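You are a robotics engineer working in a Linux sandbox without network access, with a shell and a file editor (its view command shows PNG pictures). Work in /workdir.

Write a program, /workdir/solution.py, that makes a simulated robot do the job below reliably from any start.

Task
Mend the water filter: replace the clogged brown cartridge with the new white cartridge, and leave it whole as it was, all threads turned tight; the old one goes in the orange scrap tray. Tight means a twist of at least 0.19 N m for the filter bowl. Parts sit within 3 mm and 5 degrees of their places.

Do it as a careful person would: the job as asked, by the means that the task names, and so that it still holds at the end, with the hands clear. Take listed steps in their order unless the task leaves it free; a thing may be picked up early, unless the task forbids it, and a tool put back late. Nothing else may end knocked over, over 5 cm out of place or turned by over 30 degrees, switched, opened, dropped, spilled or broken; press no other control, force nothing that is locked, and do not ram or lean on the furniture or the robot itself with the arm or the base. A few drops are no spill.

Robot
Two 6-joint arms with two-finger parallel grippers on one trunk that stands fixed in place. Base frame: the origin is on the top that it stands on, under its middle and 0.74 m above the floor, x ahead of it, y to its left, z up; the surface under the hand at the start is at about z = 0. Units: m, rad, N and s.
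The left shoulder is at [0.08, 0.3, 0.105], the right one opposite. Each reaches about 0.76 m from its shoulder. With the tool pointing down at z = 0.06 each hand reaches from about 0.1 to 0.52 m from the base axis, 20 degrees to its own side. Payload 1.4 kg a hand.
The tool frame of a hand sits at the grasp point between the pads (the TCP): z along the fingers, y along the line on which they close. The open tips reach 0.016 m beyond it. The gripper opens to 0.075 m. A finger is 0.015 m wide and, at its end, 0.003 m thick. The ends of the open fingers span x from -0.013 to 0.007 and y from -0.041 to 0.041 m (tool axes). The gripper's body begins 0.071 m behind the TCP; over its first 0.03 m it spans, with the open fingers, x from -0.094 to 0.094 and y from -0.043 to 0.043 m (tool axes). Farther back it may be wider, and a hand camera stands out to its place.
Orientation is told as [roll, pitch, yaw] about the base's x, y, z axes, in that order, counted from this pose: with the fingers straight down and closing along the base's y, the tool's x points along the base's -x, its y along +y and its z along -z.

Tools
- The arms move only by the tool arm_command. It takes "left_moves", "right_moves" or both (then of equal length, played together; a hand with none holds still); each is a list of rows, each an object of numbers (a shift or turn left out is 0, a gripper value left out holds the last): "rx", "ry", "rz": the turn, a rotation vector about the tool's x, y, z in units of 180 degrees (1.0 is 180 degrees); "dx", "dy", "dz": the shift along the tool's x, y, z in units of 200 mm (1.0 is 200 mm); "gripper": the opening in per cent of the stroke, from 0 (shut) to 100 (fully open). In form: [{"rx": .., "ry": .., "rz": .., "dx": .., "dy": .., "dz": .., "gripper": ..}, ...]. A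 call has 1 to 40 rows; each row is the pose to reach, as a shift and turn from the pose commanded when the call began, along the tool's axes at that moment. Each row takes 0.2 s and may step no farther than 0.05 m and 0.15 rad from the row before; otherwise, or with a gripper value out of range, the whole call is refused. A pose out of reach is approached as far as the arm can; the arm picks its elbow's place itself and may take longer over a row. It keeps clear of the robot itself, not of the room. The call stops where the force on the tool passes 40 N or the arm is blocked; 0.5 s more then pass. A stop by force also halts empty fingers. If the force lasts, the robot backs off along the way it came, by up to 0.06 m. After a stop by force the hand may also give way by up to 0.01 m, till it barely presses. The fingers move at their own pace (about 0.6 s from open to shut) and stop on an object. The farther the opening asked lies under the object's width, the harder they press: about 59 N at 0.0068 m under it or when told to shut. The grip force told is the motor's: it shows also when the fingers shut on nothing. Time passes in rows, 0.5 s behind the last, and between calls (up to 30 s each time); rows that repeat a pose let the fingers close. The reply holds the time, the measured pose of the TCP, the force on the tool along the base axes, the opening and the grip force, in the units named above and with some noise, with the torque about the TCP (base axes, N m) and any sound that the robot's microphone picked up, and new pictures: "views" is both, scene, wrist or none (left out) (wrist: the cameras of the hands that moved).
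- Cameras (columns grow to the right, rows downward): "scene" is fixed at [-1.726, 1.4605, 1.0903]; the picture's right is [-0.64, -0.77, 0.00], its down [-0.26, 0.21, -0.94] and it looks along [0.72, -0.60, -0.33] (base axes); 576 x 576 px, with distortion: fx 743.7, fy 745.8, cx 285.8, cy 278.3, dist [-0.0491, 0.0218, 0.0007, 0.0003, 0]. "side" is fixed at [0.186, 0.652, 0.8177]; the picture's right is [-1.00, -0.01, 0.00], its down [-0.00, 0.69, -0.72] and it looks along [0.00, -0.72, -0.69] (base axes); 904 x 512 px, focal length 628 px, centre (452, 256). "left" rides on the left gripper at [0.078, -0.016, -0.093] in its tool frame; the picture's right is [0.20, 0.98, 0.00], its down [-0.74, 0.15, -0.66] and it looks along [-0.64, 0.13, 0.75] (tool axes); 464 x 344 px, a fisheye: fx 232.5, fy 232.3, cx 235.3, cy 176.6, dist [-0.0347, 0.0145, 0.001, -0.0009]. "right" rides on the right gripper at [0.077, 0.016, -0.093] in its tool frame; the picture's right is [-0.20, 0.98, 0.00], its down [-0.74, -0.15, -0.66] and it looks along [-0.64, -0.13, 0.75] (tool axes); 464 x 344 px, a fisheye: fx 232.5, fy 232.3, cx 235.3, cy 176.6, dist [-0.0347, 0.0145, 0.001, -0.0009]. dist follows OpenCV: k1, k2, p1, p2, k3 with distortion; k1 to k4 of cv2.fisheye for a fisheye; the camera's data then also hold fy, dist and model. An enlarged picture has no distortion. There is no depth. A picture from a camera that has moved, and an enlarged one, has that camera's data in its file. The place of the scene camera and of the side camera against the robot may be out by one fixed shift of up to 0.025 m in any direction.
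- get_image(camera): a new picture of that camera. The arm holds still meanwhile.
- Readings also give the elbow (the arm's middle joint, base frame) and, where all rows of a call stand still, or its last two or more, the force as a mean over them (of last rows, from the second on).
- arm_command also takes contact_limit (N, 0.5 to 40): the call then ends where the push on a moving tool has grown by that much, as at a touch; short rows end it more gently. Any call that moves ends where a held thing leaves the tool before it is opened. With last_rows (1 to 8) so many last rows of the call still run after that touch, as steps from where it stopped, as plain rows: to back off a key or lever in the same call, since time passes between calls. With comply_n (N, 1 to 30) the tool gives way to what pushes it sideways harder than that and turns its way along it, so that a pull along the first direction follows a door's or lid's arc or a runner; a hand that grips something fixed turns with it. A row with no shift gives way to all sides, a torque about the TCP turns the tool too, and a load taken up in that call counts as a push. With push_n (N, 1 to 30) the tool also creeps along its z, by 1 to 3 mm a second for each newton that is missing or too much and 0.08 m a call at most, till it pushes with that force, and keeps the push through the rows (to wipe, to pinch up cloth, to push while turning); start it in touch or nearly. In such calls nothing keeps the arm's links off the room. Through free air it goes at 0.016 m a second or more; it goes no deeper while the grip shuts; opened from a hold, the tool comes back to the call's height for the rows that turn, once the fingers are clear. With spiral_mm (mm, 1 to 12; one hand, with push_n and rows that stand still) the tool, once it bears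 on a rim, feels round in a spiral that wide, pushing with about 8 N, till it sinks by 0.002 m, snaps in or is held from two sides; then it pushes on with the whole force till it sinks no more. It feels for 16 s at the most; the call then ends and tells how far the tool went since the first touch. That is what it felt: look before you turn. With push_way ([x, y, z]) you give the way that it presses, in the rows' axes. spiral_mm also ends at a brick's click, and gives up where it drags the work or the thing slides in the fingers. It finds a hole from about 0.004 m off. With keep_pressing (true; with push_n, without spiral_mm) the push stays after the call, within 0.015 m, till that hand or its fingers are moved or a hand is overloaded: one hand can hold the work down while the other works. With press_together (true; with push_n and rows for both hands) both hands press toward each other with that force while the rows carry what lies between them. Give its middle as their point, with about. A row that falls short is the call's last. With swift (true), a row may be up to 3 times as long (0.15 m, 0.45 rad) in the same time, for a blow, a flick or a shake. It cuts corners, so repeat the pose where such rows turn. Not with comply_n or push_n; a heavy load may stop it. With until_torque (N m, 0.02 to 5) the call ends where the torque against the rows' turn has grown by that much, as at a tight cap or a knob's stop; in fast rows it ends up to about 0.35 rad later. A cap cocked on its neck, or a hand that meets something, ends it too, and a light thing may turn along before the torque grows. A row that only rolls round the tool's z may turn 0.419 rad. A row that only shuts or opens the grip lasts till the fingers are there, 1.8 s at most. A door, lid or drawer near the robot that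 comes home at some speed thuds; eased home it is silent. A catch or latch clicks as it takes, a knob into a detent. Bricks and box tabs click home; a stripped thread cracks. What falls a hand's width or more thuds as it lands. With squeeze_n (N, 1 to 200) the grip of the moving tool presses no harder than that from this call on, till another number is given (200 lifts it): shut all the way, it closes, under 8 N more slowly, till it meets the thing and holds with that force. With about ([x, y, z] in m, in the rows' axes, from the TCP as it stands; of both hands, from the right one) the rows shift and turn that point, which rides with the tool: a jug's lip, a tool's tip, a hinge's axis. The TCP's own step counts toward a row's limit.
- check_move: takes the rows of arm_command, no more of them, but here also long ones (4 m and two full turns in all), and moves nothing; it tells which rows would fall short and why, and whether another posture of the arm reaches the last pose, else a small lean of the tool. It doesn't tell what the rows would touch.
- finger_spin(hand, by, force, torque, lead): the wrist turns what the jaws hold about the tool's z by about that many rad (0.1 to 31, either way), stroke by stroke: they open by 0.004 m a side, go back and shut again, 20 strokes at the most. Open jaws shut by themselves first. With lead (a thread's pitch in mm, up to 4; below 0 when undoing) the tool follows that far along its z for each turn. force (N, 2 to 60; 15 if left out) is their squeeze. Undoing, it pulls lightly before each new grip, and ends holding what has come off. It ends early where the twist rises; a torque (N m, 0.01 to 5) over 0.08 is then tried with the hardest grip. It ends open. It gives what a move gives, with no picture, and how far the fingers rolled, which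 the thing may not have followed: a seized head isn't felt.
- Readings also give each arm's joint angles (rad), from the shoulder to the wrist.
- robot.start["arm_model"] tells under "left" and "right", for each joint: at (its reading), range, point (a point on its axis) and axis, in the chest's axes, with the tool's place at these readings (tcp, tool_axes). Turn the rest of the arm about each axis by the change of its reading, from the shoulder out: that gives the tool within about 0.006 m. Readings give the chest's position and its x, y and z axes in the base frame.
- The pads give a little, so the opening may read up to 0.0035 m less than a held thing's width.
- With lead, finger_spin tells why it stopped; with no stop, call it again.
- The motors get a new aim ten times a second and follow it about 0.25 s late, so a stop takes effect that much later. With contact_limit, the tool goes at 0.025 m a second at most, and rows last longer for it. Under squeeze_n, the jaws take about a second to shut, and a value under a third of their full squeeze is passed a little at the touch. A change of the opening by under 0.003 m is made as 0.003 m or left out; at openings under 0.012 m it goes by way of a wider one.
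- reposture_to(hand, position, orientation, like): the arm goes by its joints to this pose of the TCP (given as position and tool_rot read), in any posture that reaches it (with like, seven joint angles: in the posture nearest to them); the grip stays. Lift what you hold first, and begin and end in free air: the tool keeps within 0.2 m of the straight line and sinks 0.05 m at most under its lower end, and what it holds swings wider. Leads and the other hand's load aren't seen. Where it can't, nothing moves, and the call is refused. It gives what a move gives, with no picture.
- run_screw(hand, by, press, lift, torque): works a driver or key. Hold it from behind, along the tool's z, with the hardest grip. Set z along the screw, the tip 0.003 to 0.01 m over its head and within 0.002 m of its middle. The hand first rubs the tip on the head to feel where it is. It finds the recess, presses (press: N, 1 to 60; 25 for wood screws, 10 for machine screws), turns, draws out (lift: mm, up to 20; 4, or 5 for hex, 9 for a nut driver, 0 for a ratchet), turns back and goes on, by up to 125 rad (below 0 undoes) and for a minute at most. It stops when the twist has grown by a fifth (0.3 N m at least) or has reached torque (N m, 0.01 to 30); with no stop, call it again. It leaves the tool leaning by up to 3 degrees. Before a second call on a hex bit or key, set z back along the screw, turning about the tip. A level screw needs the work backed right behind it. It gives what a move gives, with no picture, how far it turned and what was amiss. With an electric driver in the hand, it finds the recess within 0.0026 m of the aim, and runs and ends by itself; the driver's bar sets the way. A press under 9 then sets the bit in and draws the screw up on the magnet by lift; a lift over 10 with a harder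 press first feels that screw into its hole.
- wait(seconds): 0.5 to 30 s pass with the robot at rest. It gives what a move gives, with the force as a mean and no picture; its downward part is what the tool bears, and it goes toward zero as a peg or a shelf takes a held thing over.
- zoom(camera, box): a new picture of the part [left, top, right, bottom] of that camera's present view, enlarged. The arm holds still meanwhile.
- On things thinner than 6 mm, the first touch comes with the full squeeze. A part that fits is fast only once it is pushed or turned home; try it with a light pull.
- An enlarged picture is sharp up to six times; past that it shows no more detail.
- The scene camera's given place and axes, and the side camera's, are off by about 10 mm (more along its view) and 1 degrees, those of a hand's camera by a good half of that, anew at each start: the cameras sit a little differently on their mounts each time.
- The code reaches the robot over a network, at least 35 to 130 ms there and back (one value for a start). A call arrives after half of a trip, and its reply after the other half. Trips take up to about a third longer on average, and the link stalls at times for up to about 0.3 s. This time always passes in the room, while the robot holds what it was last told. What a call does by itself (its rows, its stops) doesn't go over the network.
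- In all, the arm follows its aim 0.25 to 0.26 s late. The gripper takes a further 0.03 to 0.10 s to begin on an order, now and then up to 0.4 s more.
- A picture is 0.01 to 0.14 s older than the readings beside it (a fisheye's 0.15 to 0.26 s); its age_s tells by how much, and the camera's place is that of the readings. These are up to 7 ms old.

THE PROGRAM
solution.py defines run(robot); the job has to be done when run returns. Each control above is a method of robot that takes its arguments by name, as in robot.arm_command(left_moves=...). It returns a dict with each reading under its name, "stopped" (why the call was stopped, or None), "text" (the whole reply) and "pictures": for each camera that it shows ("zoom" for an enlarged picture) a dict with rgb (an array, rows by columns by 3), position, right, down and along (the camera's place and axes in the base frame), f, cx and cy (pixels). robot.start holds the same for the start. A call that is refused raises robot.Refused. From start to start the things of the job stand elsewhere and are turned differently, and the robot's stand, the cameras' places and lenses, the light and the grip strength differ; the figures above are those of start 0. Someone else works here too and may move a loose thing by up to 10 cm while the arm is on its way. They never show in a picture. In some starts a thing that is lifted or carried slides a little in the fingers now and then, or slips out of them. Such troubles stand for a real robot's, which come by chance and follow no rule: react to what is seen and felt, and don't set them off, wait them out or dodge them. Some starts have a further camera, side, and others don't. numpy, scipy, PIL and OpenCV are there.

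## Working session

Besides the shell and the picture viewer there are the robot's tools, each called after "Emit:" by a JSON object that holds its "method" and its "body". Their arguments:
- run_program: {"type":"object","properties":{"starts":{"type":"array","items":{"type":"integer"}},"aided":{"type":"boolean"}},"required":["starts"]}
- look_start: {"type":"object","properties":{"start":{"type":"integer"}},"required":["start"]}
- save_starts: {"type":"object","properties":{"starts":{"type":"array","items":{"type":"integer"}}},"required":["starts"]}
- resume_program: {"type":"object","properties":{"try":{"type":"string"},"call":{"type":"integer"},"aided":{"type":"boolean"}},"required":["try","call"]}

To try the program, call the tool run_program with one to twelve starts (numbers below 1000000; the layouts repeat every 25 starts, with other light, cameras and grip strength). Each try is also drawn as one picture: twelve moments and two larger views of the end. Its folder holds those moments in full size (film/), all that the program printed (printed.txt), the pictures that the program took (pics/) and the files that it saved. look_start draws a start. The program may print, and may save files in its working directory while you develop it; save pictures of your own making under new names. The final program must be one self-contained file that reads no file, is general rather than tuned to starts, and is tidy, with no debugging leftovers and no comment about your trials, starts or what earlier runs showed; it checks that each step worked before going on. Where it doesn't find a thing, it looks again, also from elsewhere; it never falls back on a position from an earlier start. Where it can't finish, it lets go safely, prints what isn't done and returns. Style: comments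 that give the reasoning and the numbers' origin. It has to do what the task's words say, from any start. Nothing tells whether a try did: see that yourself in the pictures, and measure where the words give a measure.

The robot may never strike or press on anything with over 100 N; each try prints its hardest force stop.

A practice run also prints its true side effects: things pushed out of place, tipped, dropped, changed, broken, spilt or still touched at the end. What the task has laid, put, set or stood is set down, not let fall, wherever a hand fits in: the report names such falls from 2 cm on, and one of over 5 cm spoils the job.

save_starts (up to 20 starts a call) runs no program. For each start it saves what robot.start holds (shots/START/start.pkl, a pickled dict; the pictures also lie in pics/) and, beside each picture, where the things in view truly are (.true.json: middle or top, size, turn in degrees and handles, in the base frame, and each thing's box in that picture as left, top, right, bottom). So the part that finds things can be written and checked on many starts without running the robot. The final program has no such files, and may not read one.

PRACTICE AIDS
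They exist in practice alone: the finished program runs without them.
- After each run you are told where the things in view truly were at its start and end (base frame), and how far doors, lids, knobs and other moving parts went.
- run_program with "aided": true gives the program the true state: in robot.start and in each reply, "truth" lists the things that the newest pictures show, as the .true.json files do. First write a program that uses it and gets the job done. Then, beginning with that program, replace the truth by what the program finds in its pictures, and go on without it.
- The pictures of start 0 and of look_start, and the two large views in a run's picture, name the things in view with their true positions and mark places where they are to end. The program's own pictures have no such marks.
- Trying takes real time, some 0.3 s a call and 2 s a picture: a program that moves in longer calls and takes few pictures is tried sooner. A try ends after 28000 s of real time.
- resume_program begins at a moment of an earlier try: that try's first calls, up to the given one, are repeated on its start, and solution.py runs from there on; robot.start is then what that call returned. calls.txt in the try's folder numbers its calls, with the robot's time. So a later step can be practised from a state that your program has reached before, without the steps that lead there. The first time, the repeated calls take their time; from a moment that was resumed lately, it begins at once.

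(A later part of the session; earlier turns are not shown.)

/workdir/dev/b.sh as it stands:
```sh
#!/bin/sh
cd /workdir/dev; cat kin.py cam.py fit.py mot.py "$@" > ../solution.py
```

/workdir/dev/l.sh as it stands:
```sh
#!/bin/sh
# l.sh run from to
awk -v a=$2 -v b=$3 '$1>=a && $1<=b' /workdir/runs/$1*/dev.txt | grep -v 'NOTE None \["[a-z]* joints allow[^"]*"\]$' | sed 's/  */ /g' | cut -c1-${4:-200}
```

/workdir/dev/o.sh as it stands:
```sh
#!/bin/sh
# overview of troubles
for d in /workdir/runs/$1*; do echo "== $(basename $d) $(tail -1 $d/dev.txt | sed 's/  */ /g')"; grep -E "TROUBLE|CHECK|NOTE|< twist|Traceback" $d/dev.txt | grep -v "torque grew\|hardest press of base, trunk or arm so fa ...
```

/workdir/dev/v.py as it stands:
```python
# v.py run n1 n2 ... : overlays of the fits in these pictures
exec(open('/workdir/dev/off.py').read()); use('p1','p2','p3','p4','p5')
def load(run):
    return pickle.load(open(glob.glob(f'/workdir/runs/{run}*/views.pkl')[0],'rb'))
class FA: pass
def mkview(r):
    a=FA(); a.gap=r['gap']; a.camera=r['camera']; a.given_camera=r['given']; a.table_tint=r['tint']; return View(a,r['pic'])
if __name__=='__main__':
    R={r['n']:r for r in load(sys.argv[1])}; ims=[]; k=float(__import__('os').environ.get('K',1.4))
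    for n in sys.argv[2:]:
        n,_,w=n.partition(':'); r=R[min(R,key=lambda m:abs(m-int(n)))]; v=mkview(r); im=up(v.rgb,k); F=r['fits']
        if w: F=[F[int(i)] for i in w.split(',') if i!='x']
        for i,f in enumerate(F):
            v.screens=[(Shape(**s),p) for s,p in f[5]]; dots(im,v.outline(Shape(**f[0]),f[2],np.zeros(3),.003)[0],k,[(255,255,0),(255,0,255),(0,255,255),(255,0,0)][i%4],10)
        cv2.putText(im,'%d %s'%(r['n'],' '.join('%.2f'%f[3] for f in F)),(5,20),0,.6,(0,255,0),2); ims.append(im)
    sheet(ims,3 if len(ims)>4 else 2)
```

```bash
cd /workdir; sh dev/o.sh 030 170 9; grep -h OFFSET runs/030*/dev.txt | awk '{$1="";$2="";print}' | tr '\n' ' ' | sed 's/OFFSET//g; s/  */ /g'
```

```text
== 030_start28  682 834.1 END real 1094 cpu 40
 388 480.6 NOTE None ["left hand out of reach, approached as far as the arm can: row 2 (row 2: the arm would meet the robot's body; short by 0.004 m and 0.017 rad)"]
 388 480.6 ! TROUBLE the left hand was stopped: out of reach
 513 610.4 ! TROUBLE the white cartridge was lost from sight
 562 676.2 ! TROUBLE the white cartridge is nowhere to be seen
 610 743.5 ! TROUBLE the white cartridge is nowhere to be seen
 658 811.0 ! TROUBLE the white cartridge is nowhere to be seen
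 666 820.5 ! TROUBLE the place meant for the lower mesh isn't bare table
 674 826.6 ! TROUBLE the place meant for the lower mesh isn't bare table
 682 834.1 ! TROUBLE the place meant for the lower mesh isn't bare table
== 030_start35 1062 1515.4 END real 1819 cpu 47
 45 102.6 ! TROUBLE the filter stands 0.028 m from where it was seen
 239 429.7 ! TROUBLE the bowl doesn't come off its thread
 466 780.9 ! TROUBLE the bowl doesn't come off its thread
 777 1120.8 ! TROUBLE the resin cartridge didn't come up
 784 1130.9 ! TROUBLE the resin cartridge stands 0.025 m from where it was seen
1057 1506.7 < twist 0.4278
== 030_start36  612 847.5 END real 1024 cpu 36
 607 836.9 < twist 0.5527
== 030_start37  659 872.7 END real 1107 cpu 39
 395 516.1 NOTE stopped in row 3 (left hand): the held thing left the tool; the commanded pose is now the measured one ['stopped in row 3 (left hand): the held thing left
 395 516.1 ! TROUBLE the left hand was stopped: stopped in row 3 (left hand): the held thing left the tool; the commanded pose is now the measured one
 654 862.0 < twist 0.5403
== 030_start38  670 916.7 END real 1081 cpu 50
 665 906.7 < twist 0.5772
== 030_start39  733 958.5 END real 1176 cpu 47
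 728 946.8 < twist 0.4479
== 030_start41  587 1247.9 END real 847 cpu 73
 91 176.6 ! TROUBLE the filter stands 0.041 m from where it was seen
 97 190.6 ! TROUBLE the filter stands 0.044 m from where it was seen
 103 203.8 ! TROUBLE the filter stands 0.044 m from where it was seen
 109 216.7 ! TROUBLE the filter stands 0.043 m from where it was seen
 115 229.7 ! TROUBLE the filter stands 0.044 m from where it was seen
 121 242.5 ! TROUBLE the filter stands 0.043 m from where it was seen
 127 255.6 ! TROUBLE the filter stands 0.044 m from where it was seen
 133 268.5 ! TROUBLE the filter stands 0.044 m from where it was seen
 139 281.5 ! TROUBLE the filter stands 0.043 m from where it was seen
== 030_start44 1024 1160.5 END real 1417 cpu 55
 1 3.9 NOTE None ['head pan, tilt: [0.265, 1.133]']
 3 8.2 NOTE None ['head pan, tilt: [0.265, 1.133]']
 6 12.6 NOTE None ['head pan, tilt: [0.265, 1.133]']
 9 21.5 NOTE None ['head pan, tilt: [0.265, 1.133]']
 12 25.7 NOTE None ['head pan, tilt: [0.265, 1.133]']
 15 29.8 NOTE None ['head pan, tilt: [0.265, 1.133]']
 18 38.5 NOTE None ['head pan, tilt: [0.265, 1.133]']
 21 43.9 NOTE None ['head pan, tilt: [0.265, 1.133]']
 23 49.1 NOTE None ['head pan, tilt: [0.265, 1.133]']
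== 030_start47  810 1016.7 END real 1205 cpu 43
 464 584.9 ! TROUBLE the left hand stays 0.0027 m off its place at the filter
 805 1004.9 < twist 0.6026
== 030_start51  773 876.0 END real 1117 cpu 42
 342 439.2 ! TROUBLE the white cartridge stands 0.026 m from where it was seen
 571 613.8 ! TROUBLE the right hand stays 0.0062 m off its place at the bowl
 768 869.1 < twist 0.4427
 [1.4 -3.0 -2.4] [0.3 -0.3 0.1] [0.2 -0.3 0.1] [-1.1 -1.0 1.2] [2.1 -0.5 -5.2] [-0.3 -0.2 -0.1] [-0.1 0.2 0.3] [1.0 -0.2 -0.9] [-0.2 1.0 -4.3] [-1.3 0.7 0.9] [-0.4 0.6 -0.1] [0.6 -0.3 -0.6] [2.1 0.6 -5.5] [0.9 1.6 -0.6] [0.4 0.6 -0.6] [0.9 0.5 -1.1] [1.2 -3.0 -3.3] [0.5 0.3 -0.0] [0.6 -0.5 1.0] [-1.4 -0.4 1.6] [-2.2 -1.5 -0.0] [-1.5 -0.2 0.6] [-0.8 -0.1 -0.3] [2.0 1.4 -3.0] [0.3 2.9 -0.2] [-0.7 0.6 1.1] [-2.1 0.4 4.5] [-2.0 -0.1 1.4] [1.4 -1.8 -1.8] [0.2 3.2 -0.5] [-1.9 -1.2 4.8] [-0.0 0.9 -0.9] [-1.0 -0.1 -0.1] [0.7 -0.1 0.4] [-6.7 -3.7 -5.4] [-5.5 -3.2 -9.4] [3.2 1.3 -7.3] [-4.0 -3.1 4.6] [0.3 0.5 -0.8] [0.2 -0.4 0.2] [0.4 0.7 -0.6] 
```

```bash
cd /workdir && sh dev/l.sh 030_start41 41 70 200 | grep -v "LOOK\|recover"; python3 dev/v.py 030_start41 47 54
```

```text
 41 86.3 . r n20 p [320.4 -451.2 334.0] aim-p [-0.6 1.2 -4.0] [-0.1 1.0 0.0] F [-0.1 0. 2.5] T [20.0 -80.0 10.0] gap 75.1 Y-90/107
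 43 98.4 . l n13 p [343.1 450.6 331.6] aim-p [-0.6 -0.4 -1.6] [-0.3 0.1 0.8] F [0.1 0.5 1.8] T [20.0 0.0 -60.0] gap 75.1 Y-90/107
 46 102.9 . l n18 p [344.5 148.1 333.9] aim-p [-2.0 1.7 -3.9] [0.3 0.8 0.5] F [ 0.2 -0.1 1.2] T [-20.0 -20.0 -30.0] gap 75.1 Y-90/107
 49 107.1 . l n16 p [105.5 41.6 333.9] aim-p [-0.4 2.3 -3.9] [0.8 0.4 0.6] F [1.2 1.6 1.1] T [-70.0 -50.0 -10.0] gap 75.1 Y-90/107
 52 114.2 . l n29 p [107.8 45.7 331.3] aim-p [-2.7 -1.8 -1.3] [0.1 0.6 -0.1] F [ 0.6 -1.2 2.3] T [60.0 -10.0 20.0] gap 75.1 Y-90/107
 55 118.4 . l n16 p [343.7 147.4 332.4] aim-p [-1.2 2.4 -2.4] [0.1 0.5 0.5] F [-0.7 1.1 -0.4] T [10.0 -20.0 -70.0] gap 75.1 Y-90/107
 58 122.8 . l n17 p [344.9 448.9 331.4] aim-p [-2.4 1.3 -1.4] [-0.2 0.2 0.7] F [-1.4 -1. -1.5] T [40.0 -50.0 -40.0] gap 75.1 Y-90/107
 61 127.3 . l n18 p [148.1 545.8 331.4] aim-p [0.8 -1.5 -1.4] [-0.8 -0.5 0.2] F [ 0.4 -0.4 -0.5] T [40.0 30.0 10.0] gap 75.1 Y-90/107
 64 130.3 . l n10 p [318.4 446.8 328.8] aim-p [1.4 3.2 1.2] [1.0 0.0 -0.1] F [-0.2 -0.2 1.1] T [-100.0 -10.0 40.0] gap 75.1 Y-90/107
 66 133.6 . r n12 p [342.4 -453.4 333.4] aim-p [0.1 3.2 -3.4] [0.9 0.5 0.3] F [-0.2 1.1 1.2] T [-40.0 10.0 -30.0] gap 75.1 Y-90/107
 69 137.9 . r n17 p [344.4 -151.8 332.3] aim-p [-1.9 2.0 -2.3] [-0.4 0.6 0.6] F [-1.1 0.1 0.6] T [20.0 -30.0 -60.0] gap 75.1 Y-90/107
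```

```bash
cd /workdir && ls && wc -l src/*.py && cat b.sh d.sh && cat src/x0.py && cat src/dev0.py
```

```text
b.sh
d.sh
dev
pics
resume.txt
runs
shots
solution.py
src
start0
summ.py
   92 src/dev0.py
   23 src/e1.py
    4 src/e2.py
   15 src/e3.py
   12 src/e4.py
   25 src/e5.py
    8 src/e6.py
  167 src/p1.py
  280 src/p2.py
  201 src/p3.py
  146 src/p4.py
  112 src/p5.py
   97 src/p6.py
  230 src/p7.py
  372 src/p8.py
    1 src/x0.py
 1785 total
#!/bin/sh
cd /workdir/src; cat "$@" > ../solution.py
#!/bin/sh
cd /workdir; ./b.sh p1.py p2.py p3.py p4.py p5.py p6.py p7.py p8.py dev0.py "$@"; python3 -c "import solution"
MAX_FAILURES = 2


# DEV ONLY
import pickle, time, os, traceback, glob
np.set_printoptions(precision=1, suppress=True, linewidth=250)
PARTS={p.name:p for p in CLOGGED+[WHITE]}
class D: n=0; t=0; views=[]; out=None; truth=None; depth=0
def say(*a):
    D.out=D.out or open('dev.txt','w'); print('%4d %6.1f'%(D.n,D.t),' '*D.depth,*a,file=D.out,flush=True)
def mm(v): return '['+' '.join('%.1f'%(x*1000) for x in v)+']'
def dg(v): return '['+' '.join('%.1f'%(x/DEG) for x in v)+']'
def tstr(T,keys=None):
    return ' '.join('%s(%d %d %d t%d%s)'%(t['name'].replace('clogged ','').replace('filter ','').replace('orange scrap ','')[:4],*np.round(np.array(t['centre'])*1000),t['tilt'],' y%d'%t['yaw'] if 'bowl' in t['name'] else '') for t in sorted([t for t in T if 'centre' in t and 'leaflet' not in t['name']],key=lambda t:t['centre'][2]))
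class Proxy:
    def __init__(s,r): s.r=r; s.start=r.start; s.Refused=r.Refused
    def __getattr__(s,name):
        def f(**kw):
            D.n+=1; r=getattr(s.r,name)(**kw); D.t=r.get('t',D.t); D.last=r
            if 'truth' in r: D.truth=r['truth']
            if name=='check_move' and 'every row is in reach' not in r['text']: say('CHECK',r['text'][:300].replace('\n',' '))
            if name=='arm_command':
                extra=[l for l in r['text'].split('\n') if not any(l.startswith(k) for k in('t:','left_','right_','chest','left joints allow','right joints allow','stops so far'))]
                if extra or r['stopped']: say('NOTE',r['stopped'],extra)
            return r
        return f
_play=play
def play(moves, gripper=None, **options):
    r=_play(moves,gripper,**options)
    for a in moves: say('.',a.side[0],'n%d'%len(moves[a]),'' if gripper is None else 'g%d'%gripper,*options.values(),'p',mm(a.pose[0]),'aim-p',mm(a.aim[0]-a.pose[0]),dg(rotvec(a.aim[1]@a.pose[1].T)),'F',a.force,'T',mm(a.torque),'gap %.1f'%(a.gap*1000),*['Y%d/%d'%(t['yaw'],t['centre'][2]*1000) for t in D.truth or [] if 'bowl' in t['name'] and 'centre' in t])
    return r
_fit=View.fit
def fit(s,shape,pose,spread,*a,**k):
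    r=_fit(s,shape,pose,spread,*a,**k)
    if hasattr(s,'rec'):
        s.rec['fits'].append((vars(shape),pose,r.pose,r.match,r.length,[(vars(x),p) for x,p in s.screens],spread,a,k))
        if not D.quiet: say('fit %.2f L%.2f'%(r.match,r.length),'at',mm(r.pose[0]),'moved',mm(r.pose[0]-pose[0]),'lean',dg(r.pose[1][:2,2]),'<-',traceback.extract_stack()[-2].name)
    return r
View.fit=fit; D.quiet=False
_look=Job.look
def look(s,arm,at=None):
    v=_look(s,arm,at); pic=dict(D.last['pictures'][arm.side])
    v.rec=dict(n=D.n,side=arm.side,pic=pic,gap=arm.gap,camera=arm.camera,given=arm.given_camera,tint=arm.table_tint,fits=[],truth=D.last.get('truth')); D.views.append(v.rec)
    if D.last.get('truth') and not D.quiet: say('LOOK',arm.side[0],tstr(D.last['truth']))
    return v
Job.look=look
def desc(x):
    if isinstance(x,Arm): return x.side
    if isinstance(x,(Pile,Tray)): return x.name
    if isinstance(x,Hold): return 'h%.3f/t%d'%(x.height,round(x.tilt/DEG))
    if isinstance(x,list): return '+'.join(p.name[:3] for p in x)
    if isinstance(x,float): return '%.4f'%x
    if isinstance(x,Part): return x.name
    return ''
def traced(name):
    g=getattr(Job,name)
    def f(s,*a):
        say('>',name,*[desc(x) for x in a]); D.depth+=1; q=D.quiet; D.quiet=q or name in('survey','seek')
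        try: r=g(s,*a)
        except Trouble as e: say('! TROUBLE',e); raise
        finally: D.depth-=1; D.quiet=q
        if name in('parting','lower','lifts','twist'): say('<',name,desc(r) or r)
        return r
    setattr(Job,name,f)
for _n in 'survey seek take set_aside scrap stack pull_apart unscrew tighten recover parting lower lifts press twist withdraw close_in centre'.split(): traced(_n)
def pstate(p): return p and dict(vars(p),parts=[x.name for x in p.parts])
def pload(d):
    if not d: return None
    p=Pile([]); vars(p).update(d); p.parts=[PARTS[n] for n in d['parts']]; return p
SKIP=('robot','room','arms','filter','tray','leaflet','piles','other','held','hold')
_step=Job.step
def step(s):
    st=dict(n=D.n,start=s.robot.start,piles=[pstate(p) for p in s.piles],tray=s.tray.pose,leaflet=s.leaflet.pose,job={k:v for k,v in vars(s).items() if k not in SKIP},
            arms=[(pstate(a.held),a.hold and tuple(a.hold),{k:v for k,v in vars(a).items() if k not in SKIP}) for a in s.arms])
    pickle.dump(st,open('state_%d.pkl'%D.n,'wb')); say('STEP',[desc(p.parts) for p in s.piles],[a.held and desc(a.held.parts) for a in s.arms])
    if STOP_AT and STOP_AT(s): raise SystemExit
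    return _step(s)
Job.step=step; STOP_AT=None
_run=run
def run(robot):
    r=Proxy(robot); t0=time.time()
    if robot.start.get('t',0)>1:
        st=pickle.load(open(open('/workdir/resume.txt').read().strip(),'rb')); D.n=st['n']; r.start=st['start']
        def survey(s):
            s.piles=[pload(p) for p in st['piles']]; s.filter=s.piles[0]; s.tray.pose=st['tray']; s.leaflet.pose=st['leaflet']; vars(s).update(st['job'])
            for a,(h,hold,v) in zip(s.arms,st['arms']): vars(a).update(v); a.held=pload(h); a.hold=hold and Hold(*hold)
            for th in (s.tray,s.leaflet,*s.piles): s.place(th,th.pose)
            s.room['wall']=wall_behind(s.filter.pose,s.leaflet.pose)
        Job.survey=survey
    try: _run(r)
    except SystemExit: pass
    except Exception: say(traceback.format_exc()); print(traceback.format_exc()[-600:])
    finally: pickle.dump(D.views,open('views.pkl','wb')); say('END real %.0f cpu %.0f'%(time.time()-t0,time.process_time()))
```

```bash
cd /workdir && cat src/p7.py
```

```text
# ----------------------------------------------------------------- the job

class Moved(Trouble):
    """A thing isn't where the plan had it, so the plan is made anew."""


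SQUEEZE = 30  # N, for carrying and for the knob, round which the fingers then slip before 1.1 N m
# Over the thread's last 30 degrees the twist rises to about 0.33 N m, then the bowl meets its seat.
# 0.19 N m is asked, and the arm's friction adds up to 0.15 to the reading.
TIGHT = 0.42

MAX_STEPS, MAX_FAILURES = 80, 5  # the job takes 17 to 21 steps if all goes well; failures count in a row

# Where each hand looks from: (turn of the arm toward the middle, roll of the hand, reach).
FIRST_LOOKS = [(0, 100), (55, 100), (55, -100), (0, -100), (-55, -100), (-55, 100)]
FURTHER_LOOKS = [(-28, 70, 0.32), (28, 70, 0.32), (80, 40), (80, -100), (28, -70, 0.32), (-28, -70, 0.32), (-70, 0)]


class Job:
    """Keeps track of where every part is, and picks each step from that. So a failed step can be taken up again."""

    def __init__(self, robot):
        self.robot, self.room = robot, fixtures()
        self.arms = [Arm(robot, side, self.room) for side in ("left", "right")]
        self.arms[0].other, self.arms[1].other = self.arms[::-1]
        self.filter, self.tray, self.leaflet = Pile(CLOGGED), Tray(), Leaflet()
        self.piles = [self.filter, Pile([WHITE])]  # all that stands; a held pile is with its arm
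        self.filter.loose, self.screwed = 0.0, True
        self.places = None  # where the table is bare

    # ------------------------------------------------------------ seeing

    def place(self, thing, pose):
        thing.pose = pose
        self.room[thing] = thing.body()

    def pile_of(self, part):
        return next((pile for pile in self.piles if part in pile.parts), None)

    def look(self, arm, at=None):
        picture = self.robot.get_image(camera=arm.side)["pictures"][arm.side]
        if arm.camera is arm.given_camera:
            measure_mount(arm, picture)
        view = View(arm, picture)
        arm.pose = view.tool
        view.screens = [(pile.shape(), pile.pose) for pile in self.piles if at and pile is not at and pile.pose]
        return view

    def survey(self):
        """Lifts both hands over everything, measures the cameras' mounts and finds the things."""
        for arm in self.arms:
            measure_mount(arm, self.robot.start["pictures"][arm.side])
        if play({arm: rise(arm) for arm in self.arms}):
            raise Trouble("a hand was stopped as it rose")
        feet = np.array([arm.foot[:2] for arm in self.arms])
        self.room["unseen"] = lambda X: np.maximum(X[..., 2] - 0.27, 0.2 - norm(X[..., None, :2] - feet, axis=-1).min(-1))
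        views, missing = [], [self.leaflet, self.tray, *self.piles]
        for looks in (FIRST_LOOKS, FURTHER_LOOKS):
            for arm in self.arms:
                views += self.tour(arm, looks)
                learn_table(arm, [view for view in views if view.arm is arm])
            for thing in missing:
                thing.pose = place_in(views, thing)
            missing = [thing for thing in missing if not thing.pose]
            if not missing:
                break
        if missing or any(arm.camera is arm.given_camera for arm in self.arms):
            raise Trouble(f"the {missing[0].name} wasn't found" if missing else "a camera doesn't show its fingers")
        del self.room["unseen"]
        self.room["wall"] = wall_behind(self.filter.pose, self.leaflet.pose)
        self.places = bare_table(views)
        for thing in (self.leaflet, self.tray, *self.piles):
            self.place(thing, thing.pose)

    def tour(self, arm, looks):
        for look in looks:
            try:
                arm.travel(arm.look_pose(*look))
            except Blocked:
                continue
            yield self.look(arm)
        self.rest(arm)

    def seek(self, thing):
        """Looks for a thing from high up, with whichever hands are free to roll."""
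        for looks, arm in itertools.product((FIRST_LOOKS, FURTHER_LOOKS), self.arms):
            if not arm.held:
                self.rest(arm.other)
                pose = place_in(list(self.tour(arm, looks)), thing, 0.25)
                if pose:
                    return self.place(thing, pose)
        raise Trouble(f"the {thing.name} is nowhere to be seen")

    def find(self, arm, thing):
        """The first close look at a thing: its pose as this arm's readings have it here."""
        view = self.look(arm, thing)
        if arm.held:
            self.measure_load(view)
        hand = compose(inverse(thing.pose), arm.pose)[0]  # about which its readings lean by 2 to 6 degrees
        sight = view.fit(thing.shape(), thing.pose, likely([0.012, 0.012, 0.007], [0.06, 0.06, 0.04]), hand)
        if sight.match < thing.least_match:
            found = search(view, thing, 0.16)
            if not found:
                self.seek(thing)
                raise Moved(f"the {thing.name} wasn't in sight")
            sight = found[0][1]
        planned = thing.pose[0]
        self.place(thing, levelled(view, sight.pose))
        if norm(thing.pose[0] - planned) > 0.025:
            raise Moved(f"the {thing.name} stands {norm(thing.pose[0] - planned):.3f} m from where it was seen")
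        return sight.pose

    def follow(self, view, thing, seen):
        """A thing's pose after a short move, in which the readings drift by a few mm."""
        for scale in (1, 3):
            sight = view.fit(thing.shape(), seen, scale * likely(0.003, 0.012), thing.pivot)
            if sight.match > thing.least_match - 0.07:
                return sight.pose
        raise Moved(f"the {thing.name} was lost from sight")

    def measure_load(self, view):
        """Updates how the load sits in the hand, as it may slide. The pads keep it in the middle and square."""
        held, pinch = view.arm.held, inverse(view.arm.held.pose)[0] + PINCH @ view.arm.held.pose[1]
        sights = [view.fit(held.shape(), compose(view.tool, held.pose),
                           likely([slide, 0.0007, slide], [0.015, swivel, 0.015], view.tool[1]), pinch)
                  for slide, swivel in ((0.0015, 0.02), (0.006, 0.12))]
        sight = sights[sights[1].match > sights[0].match + 0.06]
        if sight.match < 0.35:
            raise Trouble(f"the {held.name} can't be made out in the hand")
        held.pose = compose(inverse(view.tool), sight.pose)
        view.screens.append((held.screen(), sight.pose))

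    # ---------------------------------------------------------- deciding

    def next_parts(self):
        """What to take next, or None when all is in place."""
        old, new, mesh = self.pile_of(BROWN), self.pile_of(WHITE), self.pile_of(LOWER_MESH)
        first = next((part for part in (BOWL, RESIN) if old and part in old.parts), None)
        if not first and mesh is not new and not any(self.can_press(arm, new.pose[0], new) > ENOUGH for arm in self.pressers()):
            first = WHITE  # to where the mesh can be pressed on
        first = first or (BROWN if old else LOWER_MESH if mesh is not new else self.wanted())
        return first and self.pile_of(first).parts[self.pile_of(first).parts.index(first):]

    def wanted(self):
        return next((part for part in MENDED if part not in self.filter.parts), None)

    def pressers(self):
        """The arms that may hold the mesh: while the brown cartridge hangs on it, the other has to reach the tray."""
        if BROWN not in (self.pile_of(LOWER_MESH) or self.filter).parts:
            return self.arms
        return [arm for arm in self.arms if self.prospect(arm, [BROWN, LOWER_MESH], Hold(0, STRAIGHT)) > ENOUGH]

    def can_press(self, arm, place, target):
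        return access(arm, target, place + WHITE.height * UP, [LOWER_MESH], holds([LOWER_MESH])[0])[0]

    def destination(self, parts):
        """Where parts belong just now; None means anywhere on the table."""
        if BROWN in parts:
            return self.tray if len(parts) == 1 else HANDS if len(parts) == 2 else None
        if parts == [LOWER_MESH]:
            return self.pile_of(WHITE)
        return self.filter if parts[0] is self.wanted() and parts != [WHITE] and BROWN not in self.filter.parts else None

    def prospect(self, arm, parts, hold):
        """The clearance with which an arm with this hold can bring parts to where they belong."""
        target = self.destination(parts)
        if hold.tilt != STRAIGHT and (target is HANDS or parts == [LOWER_MESH]):
            return -1.0
        if target is HANDS:
            return self.prospect(arm.other, [BROWN], FROM_BELOW)
        return access(arm, target, seat_on(target, parts), parts, hold)[0] if target else AMPLE

    def free_place(self, arm, parts, hold):
        """A place on the table for parts, out of the way, from which they can go on. Returns it with a yaw."""
        places = self.places[norm(self.places - arm.foot, axis=1) < 0.6]
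        space = np.min([body(places + 0.005 * UP) for key, body in self.room.items() if key != "table"], 0)
        # The hands come at each thing from their arms' side.
        lanes = np.min([rod(hand.foot, thing.pose[0], 0)(places) for hand in self.arms for thing in (self.tray, *self.piles)], 0)
        merit = np.minimum(space, 0.12) + np.minimum(lanes, 0.15) - 0.1 * norm(places - [0.25, 0, 0], axis=1)
        onward = [(hand, way) for hand in self.arms for way in holds(parts) if self.prospect(hand, parts, way) > ENOUGH]
        choices = []
        for k in np.argsort(-merit):
            clear, yaw = access(arm, "place", places[k], parts, hold) if space[k] > 0.06 else (-1, 0)
            if clear > ENOUGH and parts == [WHITE]:
                clear = min(clear, max(self.can_press(hand, places[k], "place") for hand in self.pressers() or self.arms))
            elif clear > ENOUGH and onward and self.destination(parts):
                clear = min(clear, max(access(hand, "place", places[k], parts, way)[0] for hand, way in onward))
            choices.append((clear, places[k], yaw))
            if clear > AMPLE - 0.005:
                break
        clear, place, yaw = max(choices, key=lambda choice: choice[0])
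        if clear < ENOUGH:
            raise Trouble(f"there is no free place for the {parts[0].name}")
        return place, yaw

    def step(self):
        """Does the next thing. Returns True once the filter is whole and tight."""
        loaded = sorted((arm for arm in self.arms if arm.held), key=lambda arm: BROWN not in arm.held.parts)
        if loaded:
            return self.deliver(loaded[0])
        parts = self.next_parts()
        if not parts:
            self.tighten()
            return True
        return self.unscrew() if self.screwed else self.fetch(parts)

    def fetch(self, parts):
        """Takes parts with an arm that can also deliver them, or else with one that can bring them nearer."""
        pile, choices = self.pile_of(parts[0]), []
        for arm in self.arms:
            for rank, hold in enumerate(holds(parts)):
                clear, yaw = access(arm, pile, pile.pose[0] + pile.level(parts[0]) * UP, parts, hold)
                if clear > 0:
                    both = min(clear, self.prospect(arm, parts, hold))
                    choices.append(((both > ENOUGH, (both if both > ENOUGH else clear) - 0.002 * rank), arm, hold, yaw))
        if not choices:
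            raise Trouble(f"neither hand gets at the {parts[0].name}")
        self.take(pile, parts, *max(choices, key=lambda choice: choice[0])[1:])

    def deliver(self, arm):
        parts, hold = arm.held.parts, arm.hold
        target = self.destination(parts)
        if not target or self.prospect(arm, parts, hold) < ENOUGH / 2:
            return self.set_aside(arm)
        if target is HANDS:
            return self.pull_apart(arm)
        yaw = access(arm, target, seat_on(target, parts), parts, hold)[1]
        return self.scrap(arm, yaw) if target is self.tray else self.stack(arm, target, yaw)
```

```bash
cd /workdir && cat src/p8.py
```

```text
    # ---------------------------------------------------------- handling

    def rest(self, arm):
        if len(arm.line(arm.rest, 0.005)) > 1:
            arm.travel(arm.rest)

    def steer(self, arm, thing, seen, goal, tolerance):
        """Moves the hand until a picture shows it at goal(seen). Returns the thing's pose as last seen."""
        def miss():
            point, (p, R) = arm.held.pose[0] if arm.held else PINCH, goal(seen)
            off = (p - arm.pose[0] + (R - arm.pose[1]) @ point) @ seen[1]
            return np.hypot(norm(off * [1, 1, 0.3 if arm.held else 1]), 0.02 * norm(rotvec(R @ arm.pose[1].T)))

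        for _ in range(8):
            if miss() < tolerance:
                break
            arm.glide(goal(seen))
            seen = self.sight(arm, thing, seen)
        if miss() > tolerance + (0.0015 if arm.held and BOWL not in arm.held.parts else 0.003):
            raise Trouble(f"the {arm.side} hand stays {miss():.4f} m off its place at the {thing.name}")
        return seen

    def sight(self, arm, thing, seen):
        view = self.look(arm, thing)
        if arm.held:
            self.measure_load(view)
        return self.follow(view, thing, seen)

    def close_in(self, arm, pile, seen, slot, back):
        """From that far back, brings the open fingers round a pile until it is at slot in tool axes."""
        R = arm.aim[1]
        for left in [back] + [stage for stage in (0.05, 0.02, 0) if stage < back - 0.02]:
            seen = self.steer(arm, pile, seen, lambda at: backed(mated(slot, at, R), left), 0.0015 + 0.05 * left)
            arm.way_out = backed(arm.aim, back - left)
        return seen

    def approach(self, arm, pile, level, hold, yaw, back):
        """Sets the open hand for a hold on the parts from that level up. Returns the pile's pose as seen."""
        self.rest(arm.other)
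        arm.grip(FULL_OPENING)
        arm.travel(backed(shifted(grasp(hold, yaw), pile.pose[0] + level * UP), back))
        return self.close_in(arm, pile, self.find(arm, pile), raised(inverse(grasp(hold, 0)), -level), back)

    def clasp(self, arm, width, squeeze):
        """The pads give by up to 0.0035, and the knob is 0.003 wider across its corners."""
        arm.grip(0, squeeze)
        if not -0.005 < arm.gap - width < 0.004:
            raise Trouble(f"the {arm.side} fingers shut to {arm.gap:.4f} m where {width:.4f} m was due")

    def withdraw(self, arm, opening=FULL_OPENING):
        """Takes the strain off the wrist, so that it doesn't spring, then opens and draws back."""
        arm.play([arm.pose])
        arm.grip(opening)
        arm.held = None
        arm.glide(arm.way_out)
        arm.way_out = None

    def take(self, pile, parts, arm, hold, yaw):
        level, back = pile.level(parts[0]), stand_off(parts, hold)
        seen = self.approach(arm, pile, level, hold, yaw, back)
        self.clasp(arm, 2 * Pile(parts).reach, SQUEEZE)
        seen = self.sight(arm, pile, seen)
        start, whole = arm.pose, compose(inverse(arm.pose), seen)
        arm.nudge(shifted(start, 0.03 * seen[1][:, 2]), 0.004)
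        first = self.parting(self.look(arm, pile), pile, seen, whole) if arm.pose[0][2] > start[0][2] + 0.022 else None
        if not first:
            arm.play(arm.line(start, 0.004))
            self.screwed = pile is self.filter and parts[0] is BOWL
            raise Trouble(f"the {parts[0].name} didn't come up")
        k, lifted = pile.parts.index(first), pile.level(first)
        arm.held, arm.way_out = Pile(pile.parts[k:], raised(whole, lifted)), None
        arm.hold, arm.stance = Hold(hold.height + level - lifted, hold.tilt), yawed(-yaw) @ seen[1]
        del pile.parts[k:]
        if pile.parts:
            self.place(pile, pile.pose)
        else:
            self.piles.remove(pile)
            del self.room[pile]
        rest_of_way = lift_of(arm.held.parts, pile) - 0.03
        if rest_of_way > 0.03:  # the bowl has 0.003 to spare round the stack
            for height in np.linspace(0.03, 0.03 + rest_of_way, 5)[:-1]:
                seen = self.centre(arm, pile, seen, lifted + height, start[1], 0.002)
            rest_of_way /= 4
        arm.glide(shifted(arm.pose, rest_of_way * seen[1][:, 2]))

    def parting(self, view, pile, seen, whole):
        """The lowest part that came up with the hand, if any: that of the load whose outline fits the picture best."""
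        def evidence(parts, pose, chance):
            sight = view.fit(Pile(parts).shape(), pose, likely(0.002, 0.015), Pile(parts).pivot)
            return (sight.match - chance) * sight.length

        loads = {k: Pile(pile.parts[k:], compose(view.tool, raised(whole, pile.level(part))))
                 for k, part in enumerate(pile.parts) if part is BOWL or part is not BASE and BOWL not in pile.parts}
        k = max(loads, key=lambda k: evidence(loads[k].parts, loads[k].pose, 0.45))
        stayed, came = evidence(pile.parts, seen, 0.3), evidence(loads[k].parts, loads[k].pose, 0.3)
        view.screens.append((loads[k].screen(), loads[k].pose))
        return pile.parts[k] if came + (k and evidence(pile.parts[:k], seen, 0.3)) > stayed else None

    def centre(self, arm, pile, seen, height, R, tolerance):
        """Brings the load's underside onto a pile's axis at that height."""
        return self.steer(arm, pile, seen, lambda at: mated(arm.held.pose, raised(at, height), R), tolerance)

    def hover(self, arm, foot, place, yaw):
        """Carries the load until its foot (in tool axes) is at place."""
        self.rest(arm.other)
        arm.travel(mated(foot, (place, yawed(yaw) @ arm.stance), leaning(yaw, arm.hold.tilt)))

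    def lower(self, arm, depth):
        """Goes down until the load stands: the reading no longer follows, or the force rises. Returns how far that was."""
        heights, forces = [arm.pose[0][2]], [arm.force[2]]
        while heights[0] - heights[-1] < depth:
            stopped = arm.play([shifted(arm.aim, -0.0025 * UP)])
            heights.append(arm.pose[0][2])
            forces.append(arm.force[2])
            if stopped:
                raise Trouble(f"the {arm.side} hand was stopped on its way down: {stopped}")
            if len(heights) > 3 and (heights[-4] - heights[-1] < 0.0025 or forces[-1] > np.median(forces[:-1]) + 7):
                break
        return heights[0] - heights[-1]

    def set_aside(self, arm):
        pile = arm.held
        place, yaw = self.free_place(arm, pile.parts, arm.hold)
        self.hover(arm, pile.pose, place + 0.045 * UP, yaw)
        self.measure_load(self.look(arm))
        above = mated(pile.pose, (place + 0.045 * UP, yawed(yaw) @ arm.stance), arm.aim[1])
        arm.glide(shifted(above, -0.01 * UP))
        # The table should be met 0.035 further down; the readings are up to 0.02 out.
        if not 0.01 < self.lower(arm, 0.06) < 0.06:
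            self.places = self.places[norm(self.places - place, axis=1) > 0.07]
            arm.glide(above)
            raise Trouble(f"the place meant for the {pile.name} isn't bare table")
        seen, arm.way_out = compose(arm.pose, pile.pose), backed(arm.pose, stand_off(pile.parts, arm.hold))
        self.piles.append(pile)
        self.place(pile, (seen[0] * [1, 1, 0], LEVEL))
        self.withdraw(arm)
        self.find(arm, pile)

    def scrap(self, arm, yaw):
        def foot():
            return arm.held.pose if arm.held.pose[1][2, 2] < 0 else compose(arm.held.pose, UPSIDE_DOWN)

        self.hover(arm, foot(), self.tray.pose[0] + 0.055 * UP, yaw)
        seen, arm.way_out = self.find(arm, self.tray), arm.aim
        for height in (0.055, self.tray.floor + 0.015):
            arm.glide(mated(foot(), raised(seen, height), arm.aim[1]))
            seen = self.sight(arm, self.tray, seen)
        if not 0.005 < self.lower(arm, 0.03) < 0.03:
            raise Trouble("the tray's floor isn't where it was seen")
        arm.way_out = backed(arm.pose, 0.06)
        self.withdraw(arm, 0.066)  # the tray is only 0.11 wide

    def stack(self, arm, target, yaw):
        """Puts the load on a pile: centres it over the spigot by sight, lowers it and sees that it is home."""
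        parts = arm.held.parts
        level, lift = Pile(target.parts + parts).level(parts[0]), lift_of(parts, target)
        # A hand that tilts far has its camera near the bowl's rim, and sees the stack only from further back.
        back = np.interp(arm.hold.tilt, [30 * DEG, 45 * DEG], [0, 0.07]) * heading(yaw) * (BOWL in parts)
        self.hover(arm, arm.held.pose, target.pose[0] + (level + lift) * UP - back, yaw)
        R, seen = arm.aim[1], self.find(arm, target)
        arm.way_out = arm.aim
        for height in np.linspace(lift, 0.012, int(lift / 0.027) + 1):
            seen = self.centre(arm, target, seen, level + height, R, 0.003 if height == lift else 0.002 if parts[0] is BOWL and height > 0.02 else 0.001)
        for _ in range(4):
            arm.nudge(mated(arm.held.pose, raised(seen, level - 0.0015), R), 0.002)
            if parts == [LOWER_MESH]:
                self.press(arm, -seen[1][:, 2])
            seen = self.sight(arm, target, seen)
            offset = compose(inverse(raised(seen, level)), compose(arm.pose, arm.held.pose))[0]
            say('OFFSET', mm(offset))
            if parts == [LOWER_MESH]:
                break
            if offset[2] < SPIGOT / 2 and norm(offset[:2]) < 0.003:
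                break
            arm.glide(shifted(arm.pose, (0.012 - offset[2]) * seen[1][:, 2]))
            seen = self.centre(arm, target, self.sight(arm, target, seen), level + 0.012, R, 0.0006)
        else:
            raise Trouble(f"the {parts[0].name} doesn't go home on the {target.name}")
        target.parts += parts
        self.place(target, target.pose)
        arm.way_out = backed(arm.pose, stand_off(parts, arm.hold))
        self.withdraw(arm)
        self.find(arm, target)

    def press(self, arm, way):
        """A push fit takes up to 25 N. The reading may be 5 N out, and a step adds up to 5 N."""
        arm.grip(0, 200)
        for _ in range(25):
            if arm.play([shifted(arm.aim, 0.0015 * way)]) or -arm.force @ way > 30:
                arm.play([arm.pose])
                return
        raise Trouble("the mesh meets nothing to press on")

    def pull_apart(self, arm):
        """The other hand takes the brown cartridge from below, and the two pull it off the mesh."""
        other, (middle, yaw) = arm.other, meeting(arm)
        self.rest(other)
        arm.travel(mated(arm.held.pose, (middle + 0.015 * heading(yaw), -leaning(yaw, 90 * DEG)), leaning(yaw, 90 * DEG + STRAIGHT)))
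        self.measure_load(self.look(arm))
        pair = Pile(arm.held.parts, compose(arm.pose, arm.held.pose))
        slot = compose(inverse(grasp(FROM_BELOW, 0)), UPSIDE_DOWN)
        other.grip(FULL_OPENING)
        other.travel(backed(mated(slot, pair.pose, leaning(yaw + np.pi, 90 * DEG + STRAIGHT)), 0.075))
        other.way_out = other.aim
        view = self.look(other)
        # Two arms' errors add up here.
        sights = [view.fit(pair.shape(), shifted(pair.pose, by), likely(0.012, 0.06), pair.pivot)
                  for by in np.vstack([np.zeros(3), 0.015 * LEVEL, -0.015 * LEVEL])]
        sight = max(sights, key=lambda sight: sight.match)
        if sight.match < pair.least_match:
            raise Trouble("the brown cartridge can't be made out from the other hand")
        seen = self.close_in(other, pair, sight.pose, slot, 0.075)
        self.clasp(other, 2 * BROWN.radius, 200)
        arm.grip(0, 200)
        slot = compose(inverse(other.pose), self.sight(other, pair, seen))
        ways = {arm: arm.pose[1] @ arm.held.pose[1][:, 2], other: -other.pose[1] @ slot[1][:, 2]}
        starts = {hand: hand.pose for hand in ways}
        play({hand: [shifted(hand.aim, way * pull) for pull in np.linspace(0.002, 0.03, 15)] for hand, way in ways.items()})
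        play({hand: [hand.pose] for hand in ways})  # with the strain off, the readings tell how far the parts are apart
        parted = sum((hand.pose[0] - starts[hand][0]) @ way for hand, way in ways.items())
        if parted < 2 * SPIGOT or min(arm.gap, other.gap) < 0.045:
            raise Trouble("the brown cartridge didn't come off the mesh")
        other.held, other.hold, other.stance, other.way_out = Pile([BROWN], slot), FROM_BELOW, LEVEL, None
        arm.held = Pile([LOWER_MESH], raised(arm.held.pose, BROWN.height))
        arm.hold = Hold(arm.hold.height - BROWN.height, STRAIGHT)
        for hand in ways:
            hand.grip(0, SQUEEZE)
        play({hand: hand.line(shifted(hand.aim, 0.03 * way)) for hand, way in ways.items()})
        for hand in ways:
            self.measure_load(self.look(hand))

    # --------------------------------------------------------- the thread

    def strokes(self, way):
        """Works the knob like a ratchet, counter-clockwise (way 1) or clockwise (-1).

        Each time that the knob is freshly gripped, yields the arm, the filter as seen and the angle to turn by.
        """
        arm, hold, yaw, angle = ratchet(self.arms, self.filter)
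        seen = self.approach(arm, self.filter, self.filter.level(BOWL), hold, yaw + angle * (way < 0), 0.06)
        R = arm.aim[1]
        while True:
            self.clasp(arm, KNOB, SQUEEZE)
            start, loose = arm.aim, self.filter.loose
            yield arm, seen, way * angle
            arm.play([arm.pose])
            arm.grip(KNOB + 0.02)
            start = shifted(start, (self.filter.loose - loose) * seen[1][:, 2])
            # The way back is 0.004 higher, or the open tips would drag the cap along.
            back = arc(shifted(start, 0.004 * seen[1][:, 2]), seen, rotvec(arm.aim[1] @ start[1].T) @ seen[1][:, 2], 0.12)
            arm.play(arm.line(back[-1]) + back[-2::-1] + [start])
            arm.way_out = backed(start, 0.06)
            slot = raised(inverse(grasp(hold, 0)), -self.filter.level(BOWL))
            seen = self.steer(arm, self.filter, self.sight(arm, self.filter, seen), lambda at: mated(slot, at, R), 0.003)

    def turn(self, arm, seen, angle, step, **options):
        """One stroke, along the thread. Returns whether it was stopped, and how far it went."""
        R = arm.pose[1]
        stopped = arm.play(arc(arm.aim, seen, angle, step, PITCH)[1:], **options)
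        turned = rotvec(arm.pose[1] @ R.T) @ seen[1][:, 2]
        self.filter.loose = np.clip(self.filter.loose + PITCH * turned / (2 * np.pi), 0, THREAD)
        arm.way_out = backed(arm.pose, 0.06)
        return stopped, abs(turned)

    def lifts(self, arm, seen):
        """A light pull: a bowl in its thread rises by 0.001, a free one by nearly all of it."""
        aim, start = arm.aim, arm.pose[0]
        arm.play(arm.line(shifted(aim, 0.007 * seen[1][:, 2]), 0.004))
        rise = (arm.pose[0] - start) @ seen[1][:, 2]
        arm.play(arm.line(aim, 0.004))
        return rise > 0.004

    def unscrew(self):
        total, free = 0.0, 0
        for arm, seen, angle in self.strokes(1):
            total += self.turn(arm, seen, angle, 0.12)[1]
            free = free + 1 if self.filter.loose > 0.85 * THREAD and self.lifts(arm, seen) else 0
            if free == 2:
                break
            if total > 12 * np.pi:
                raise Trouble("the bowl doesn't come off its thread")
        self.screwed = False
        self.withdraw(arm)

    def twist(self, arm, seen):
        """Winds up the wrist in small steps. Returns the greatest twist that the bowl stands still against."""
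        greatest = 0.0
        for _ in range(10):
            arm.play(arc(arm.aim, seen, -2 * DEG, 1)[-1:] * 3)
            greatest = max(greatest, (arm.torque + np.cross(arm.pose[0] - seen[0], arm.force)) @ seen[1][:, 2])
            if greatest > TIGHT:
                break
        return greatest

    def tighten(self):
        self.screwed, total = True, 0.0
        for arm, seen, angle in self.strokes(-1):
            arm.play([shifted(arm.aim, -0.002 * seen[1][:, 2])])  # a light push starts the thread
            stopped, turned = self.turn(arm, seen, angle, 0.06, until_torque=0.3)
            total += turned
            if stopped and turned < 20 * DEG and self.twist(arm, seen) > TIGHT:
                break
            if total > 12 * np.pi:
                raise Trouble("the bowl doesn't come tight")
        self.withdraw(arm)
        if self.filter.loose > THREAD / 2:
            self.unscrew()
            raise Trouble("the bowl binds before the end of its thread")

    # ----------------------------------------------------------- mishaps

    def recover(self):
        """After a failed step: takes the hands out of their work, and notes what they have lost."""
        for arm in sorted(self.arms, key=lambda arm: bool(arm.held)):
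            if arm.held and arm.gap < 2 * arm.held.reach - 0.012:
                lost, arm.held = arm.held, None
                self.piles.append(lost)
                self.place(lost, (compose(arm.pose, lost.pose)[0] * [1, 1, 0], LEVEL))
            if arm.way_out and not arm.held:
                self.withdraw(arm)
            elif arm.way_out:
                arm.glide(arm.way_out)
                arm.way_out = None

    def work(self):
        """Goes from step to step. A thing that has moved calls for a new plan; a failure also for a new way."""
        failures = 0
        for _ in range(MAX_STEPS):
            try:
                self.recover()
                if self.step():
                    return
                failures = 0
            except Moved as trouble:
                print(f"Planning anew: {trouble}.")
            except (Trouble, self.robot.Refused) as trouble:
                failures += 1
                if failures > MAX_FAILURES:
                    raise
                print(f"Trying again: {trouble}.")
                for arm in self.arms:
                    arm.failed.append(arm.joints(arm.pose))
        raise Trouble("the job takes too many steps")

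    def clear_hands(self):
        """Sets down whatever is still held, and takes the hands away."""
        for arm in self.arms * 3:
            try:
                self.recover()
                if arm.held:
                    self.set_aside(arm)
                self.rest(arm)
            except (Trouble, self.robot.Refused) as trouble:
                print(f"The {arm.side} hand isn't clear yet: {trouble}.")

    def undone(self):
        at_hand = [part for pile in self.piles + [arm.held for arm in self.arms if arm.held] for part in pile.parts]
        missing = [part.name for part in MENDED if part not in self.filter.parts]
        return (["the brown cartridge isn't in the tray"] * (BROWN in at_hand)
                + [f"the filter lacks the {', '.join(missing)}"] * bool(missing) + ["the bowl isn't tight"] * (not missing))


def run(robot):
    job = Job(robot)
    try:
        job.survey()
        job.work()
        print("Done: the filter is whole and tight, and the brown cartridge is in the tray.")
    except (Trouble, robot.Refused) as trouble:
        print(f"Not done, since {trouble}: {'; '.join(job.undone())}.")
    job.clear_hands()
```

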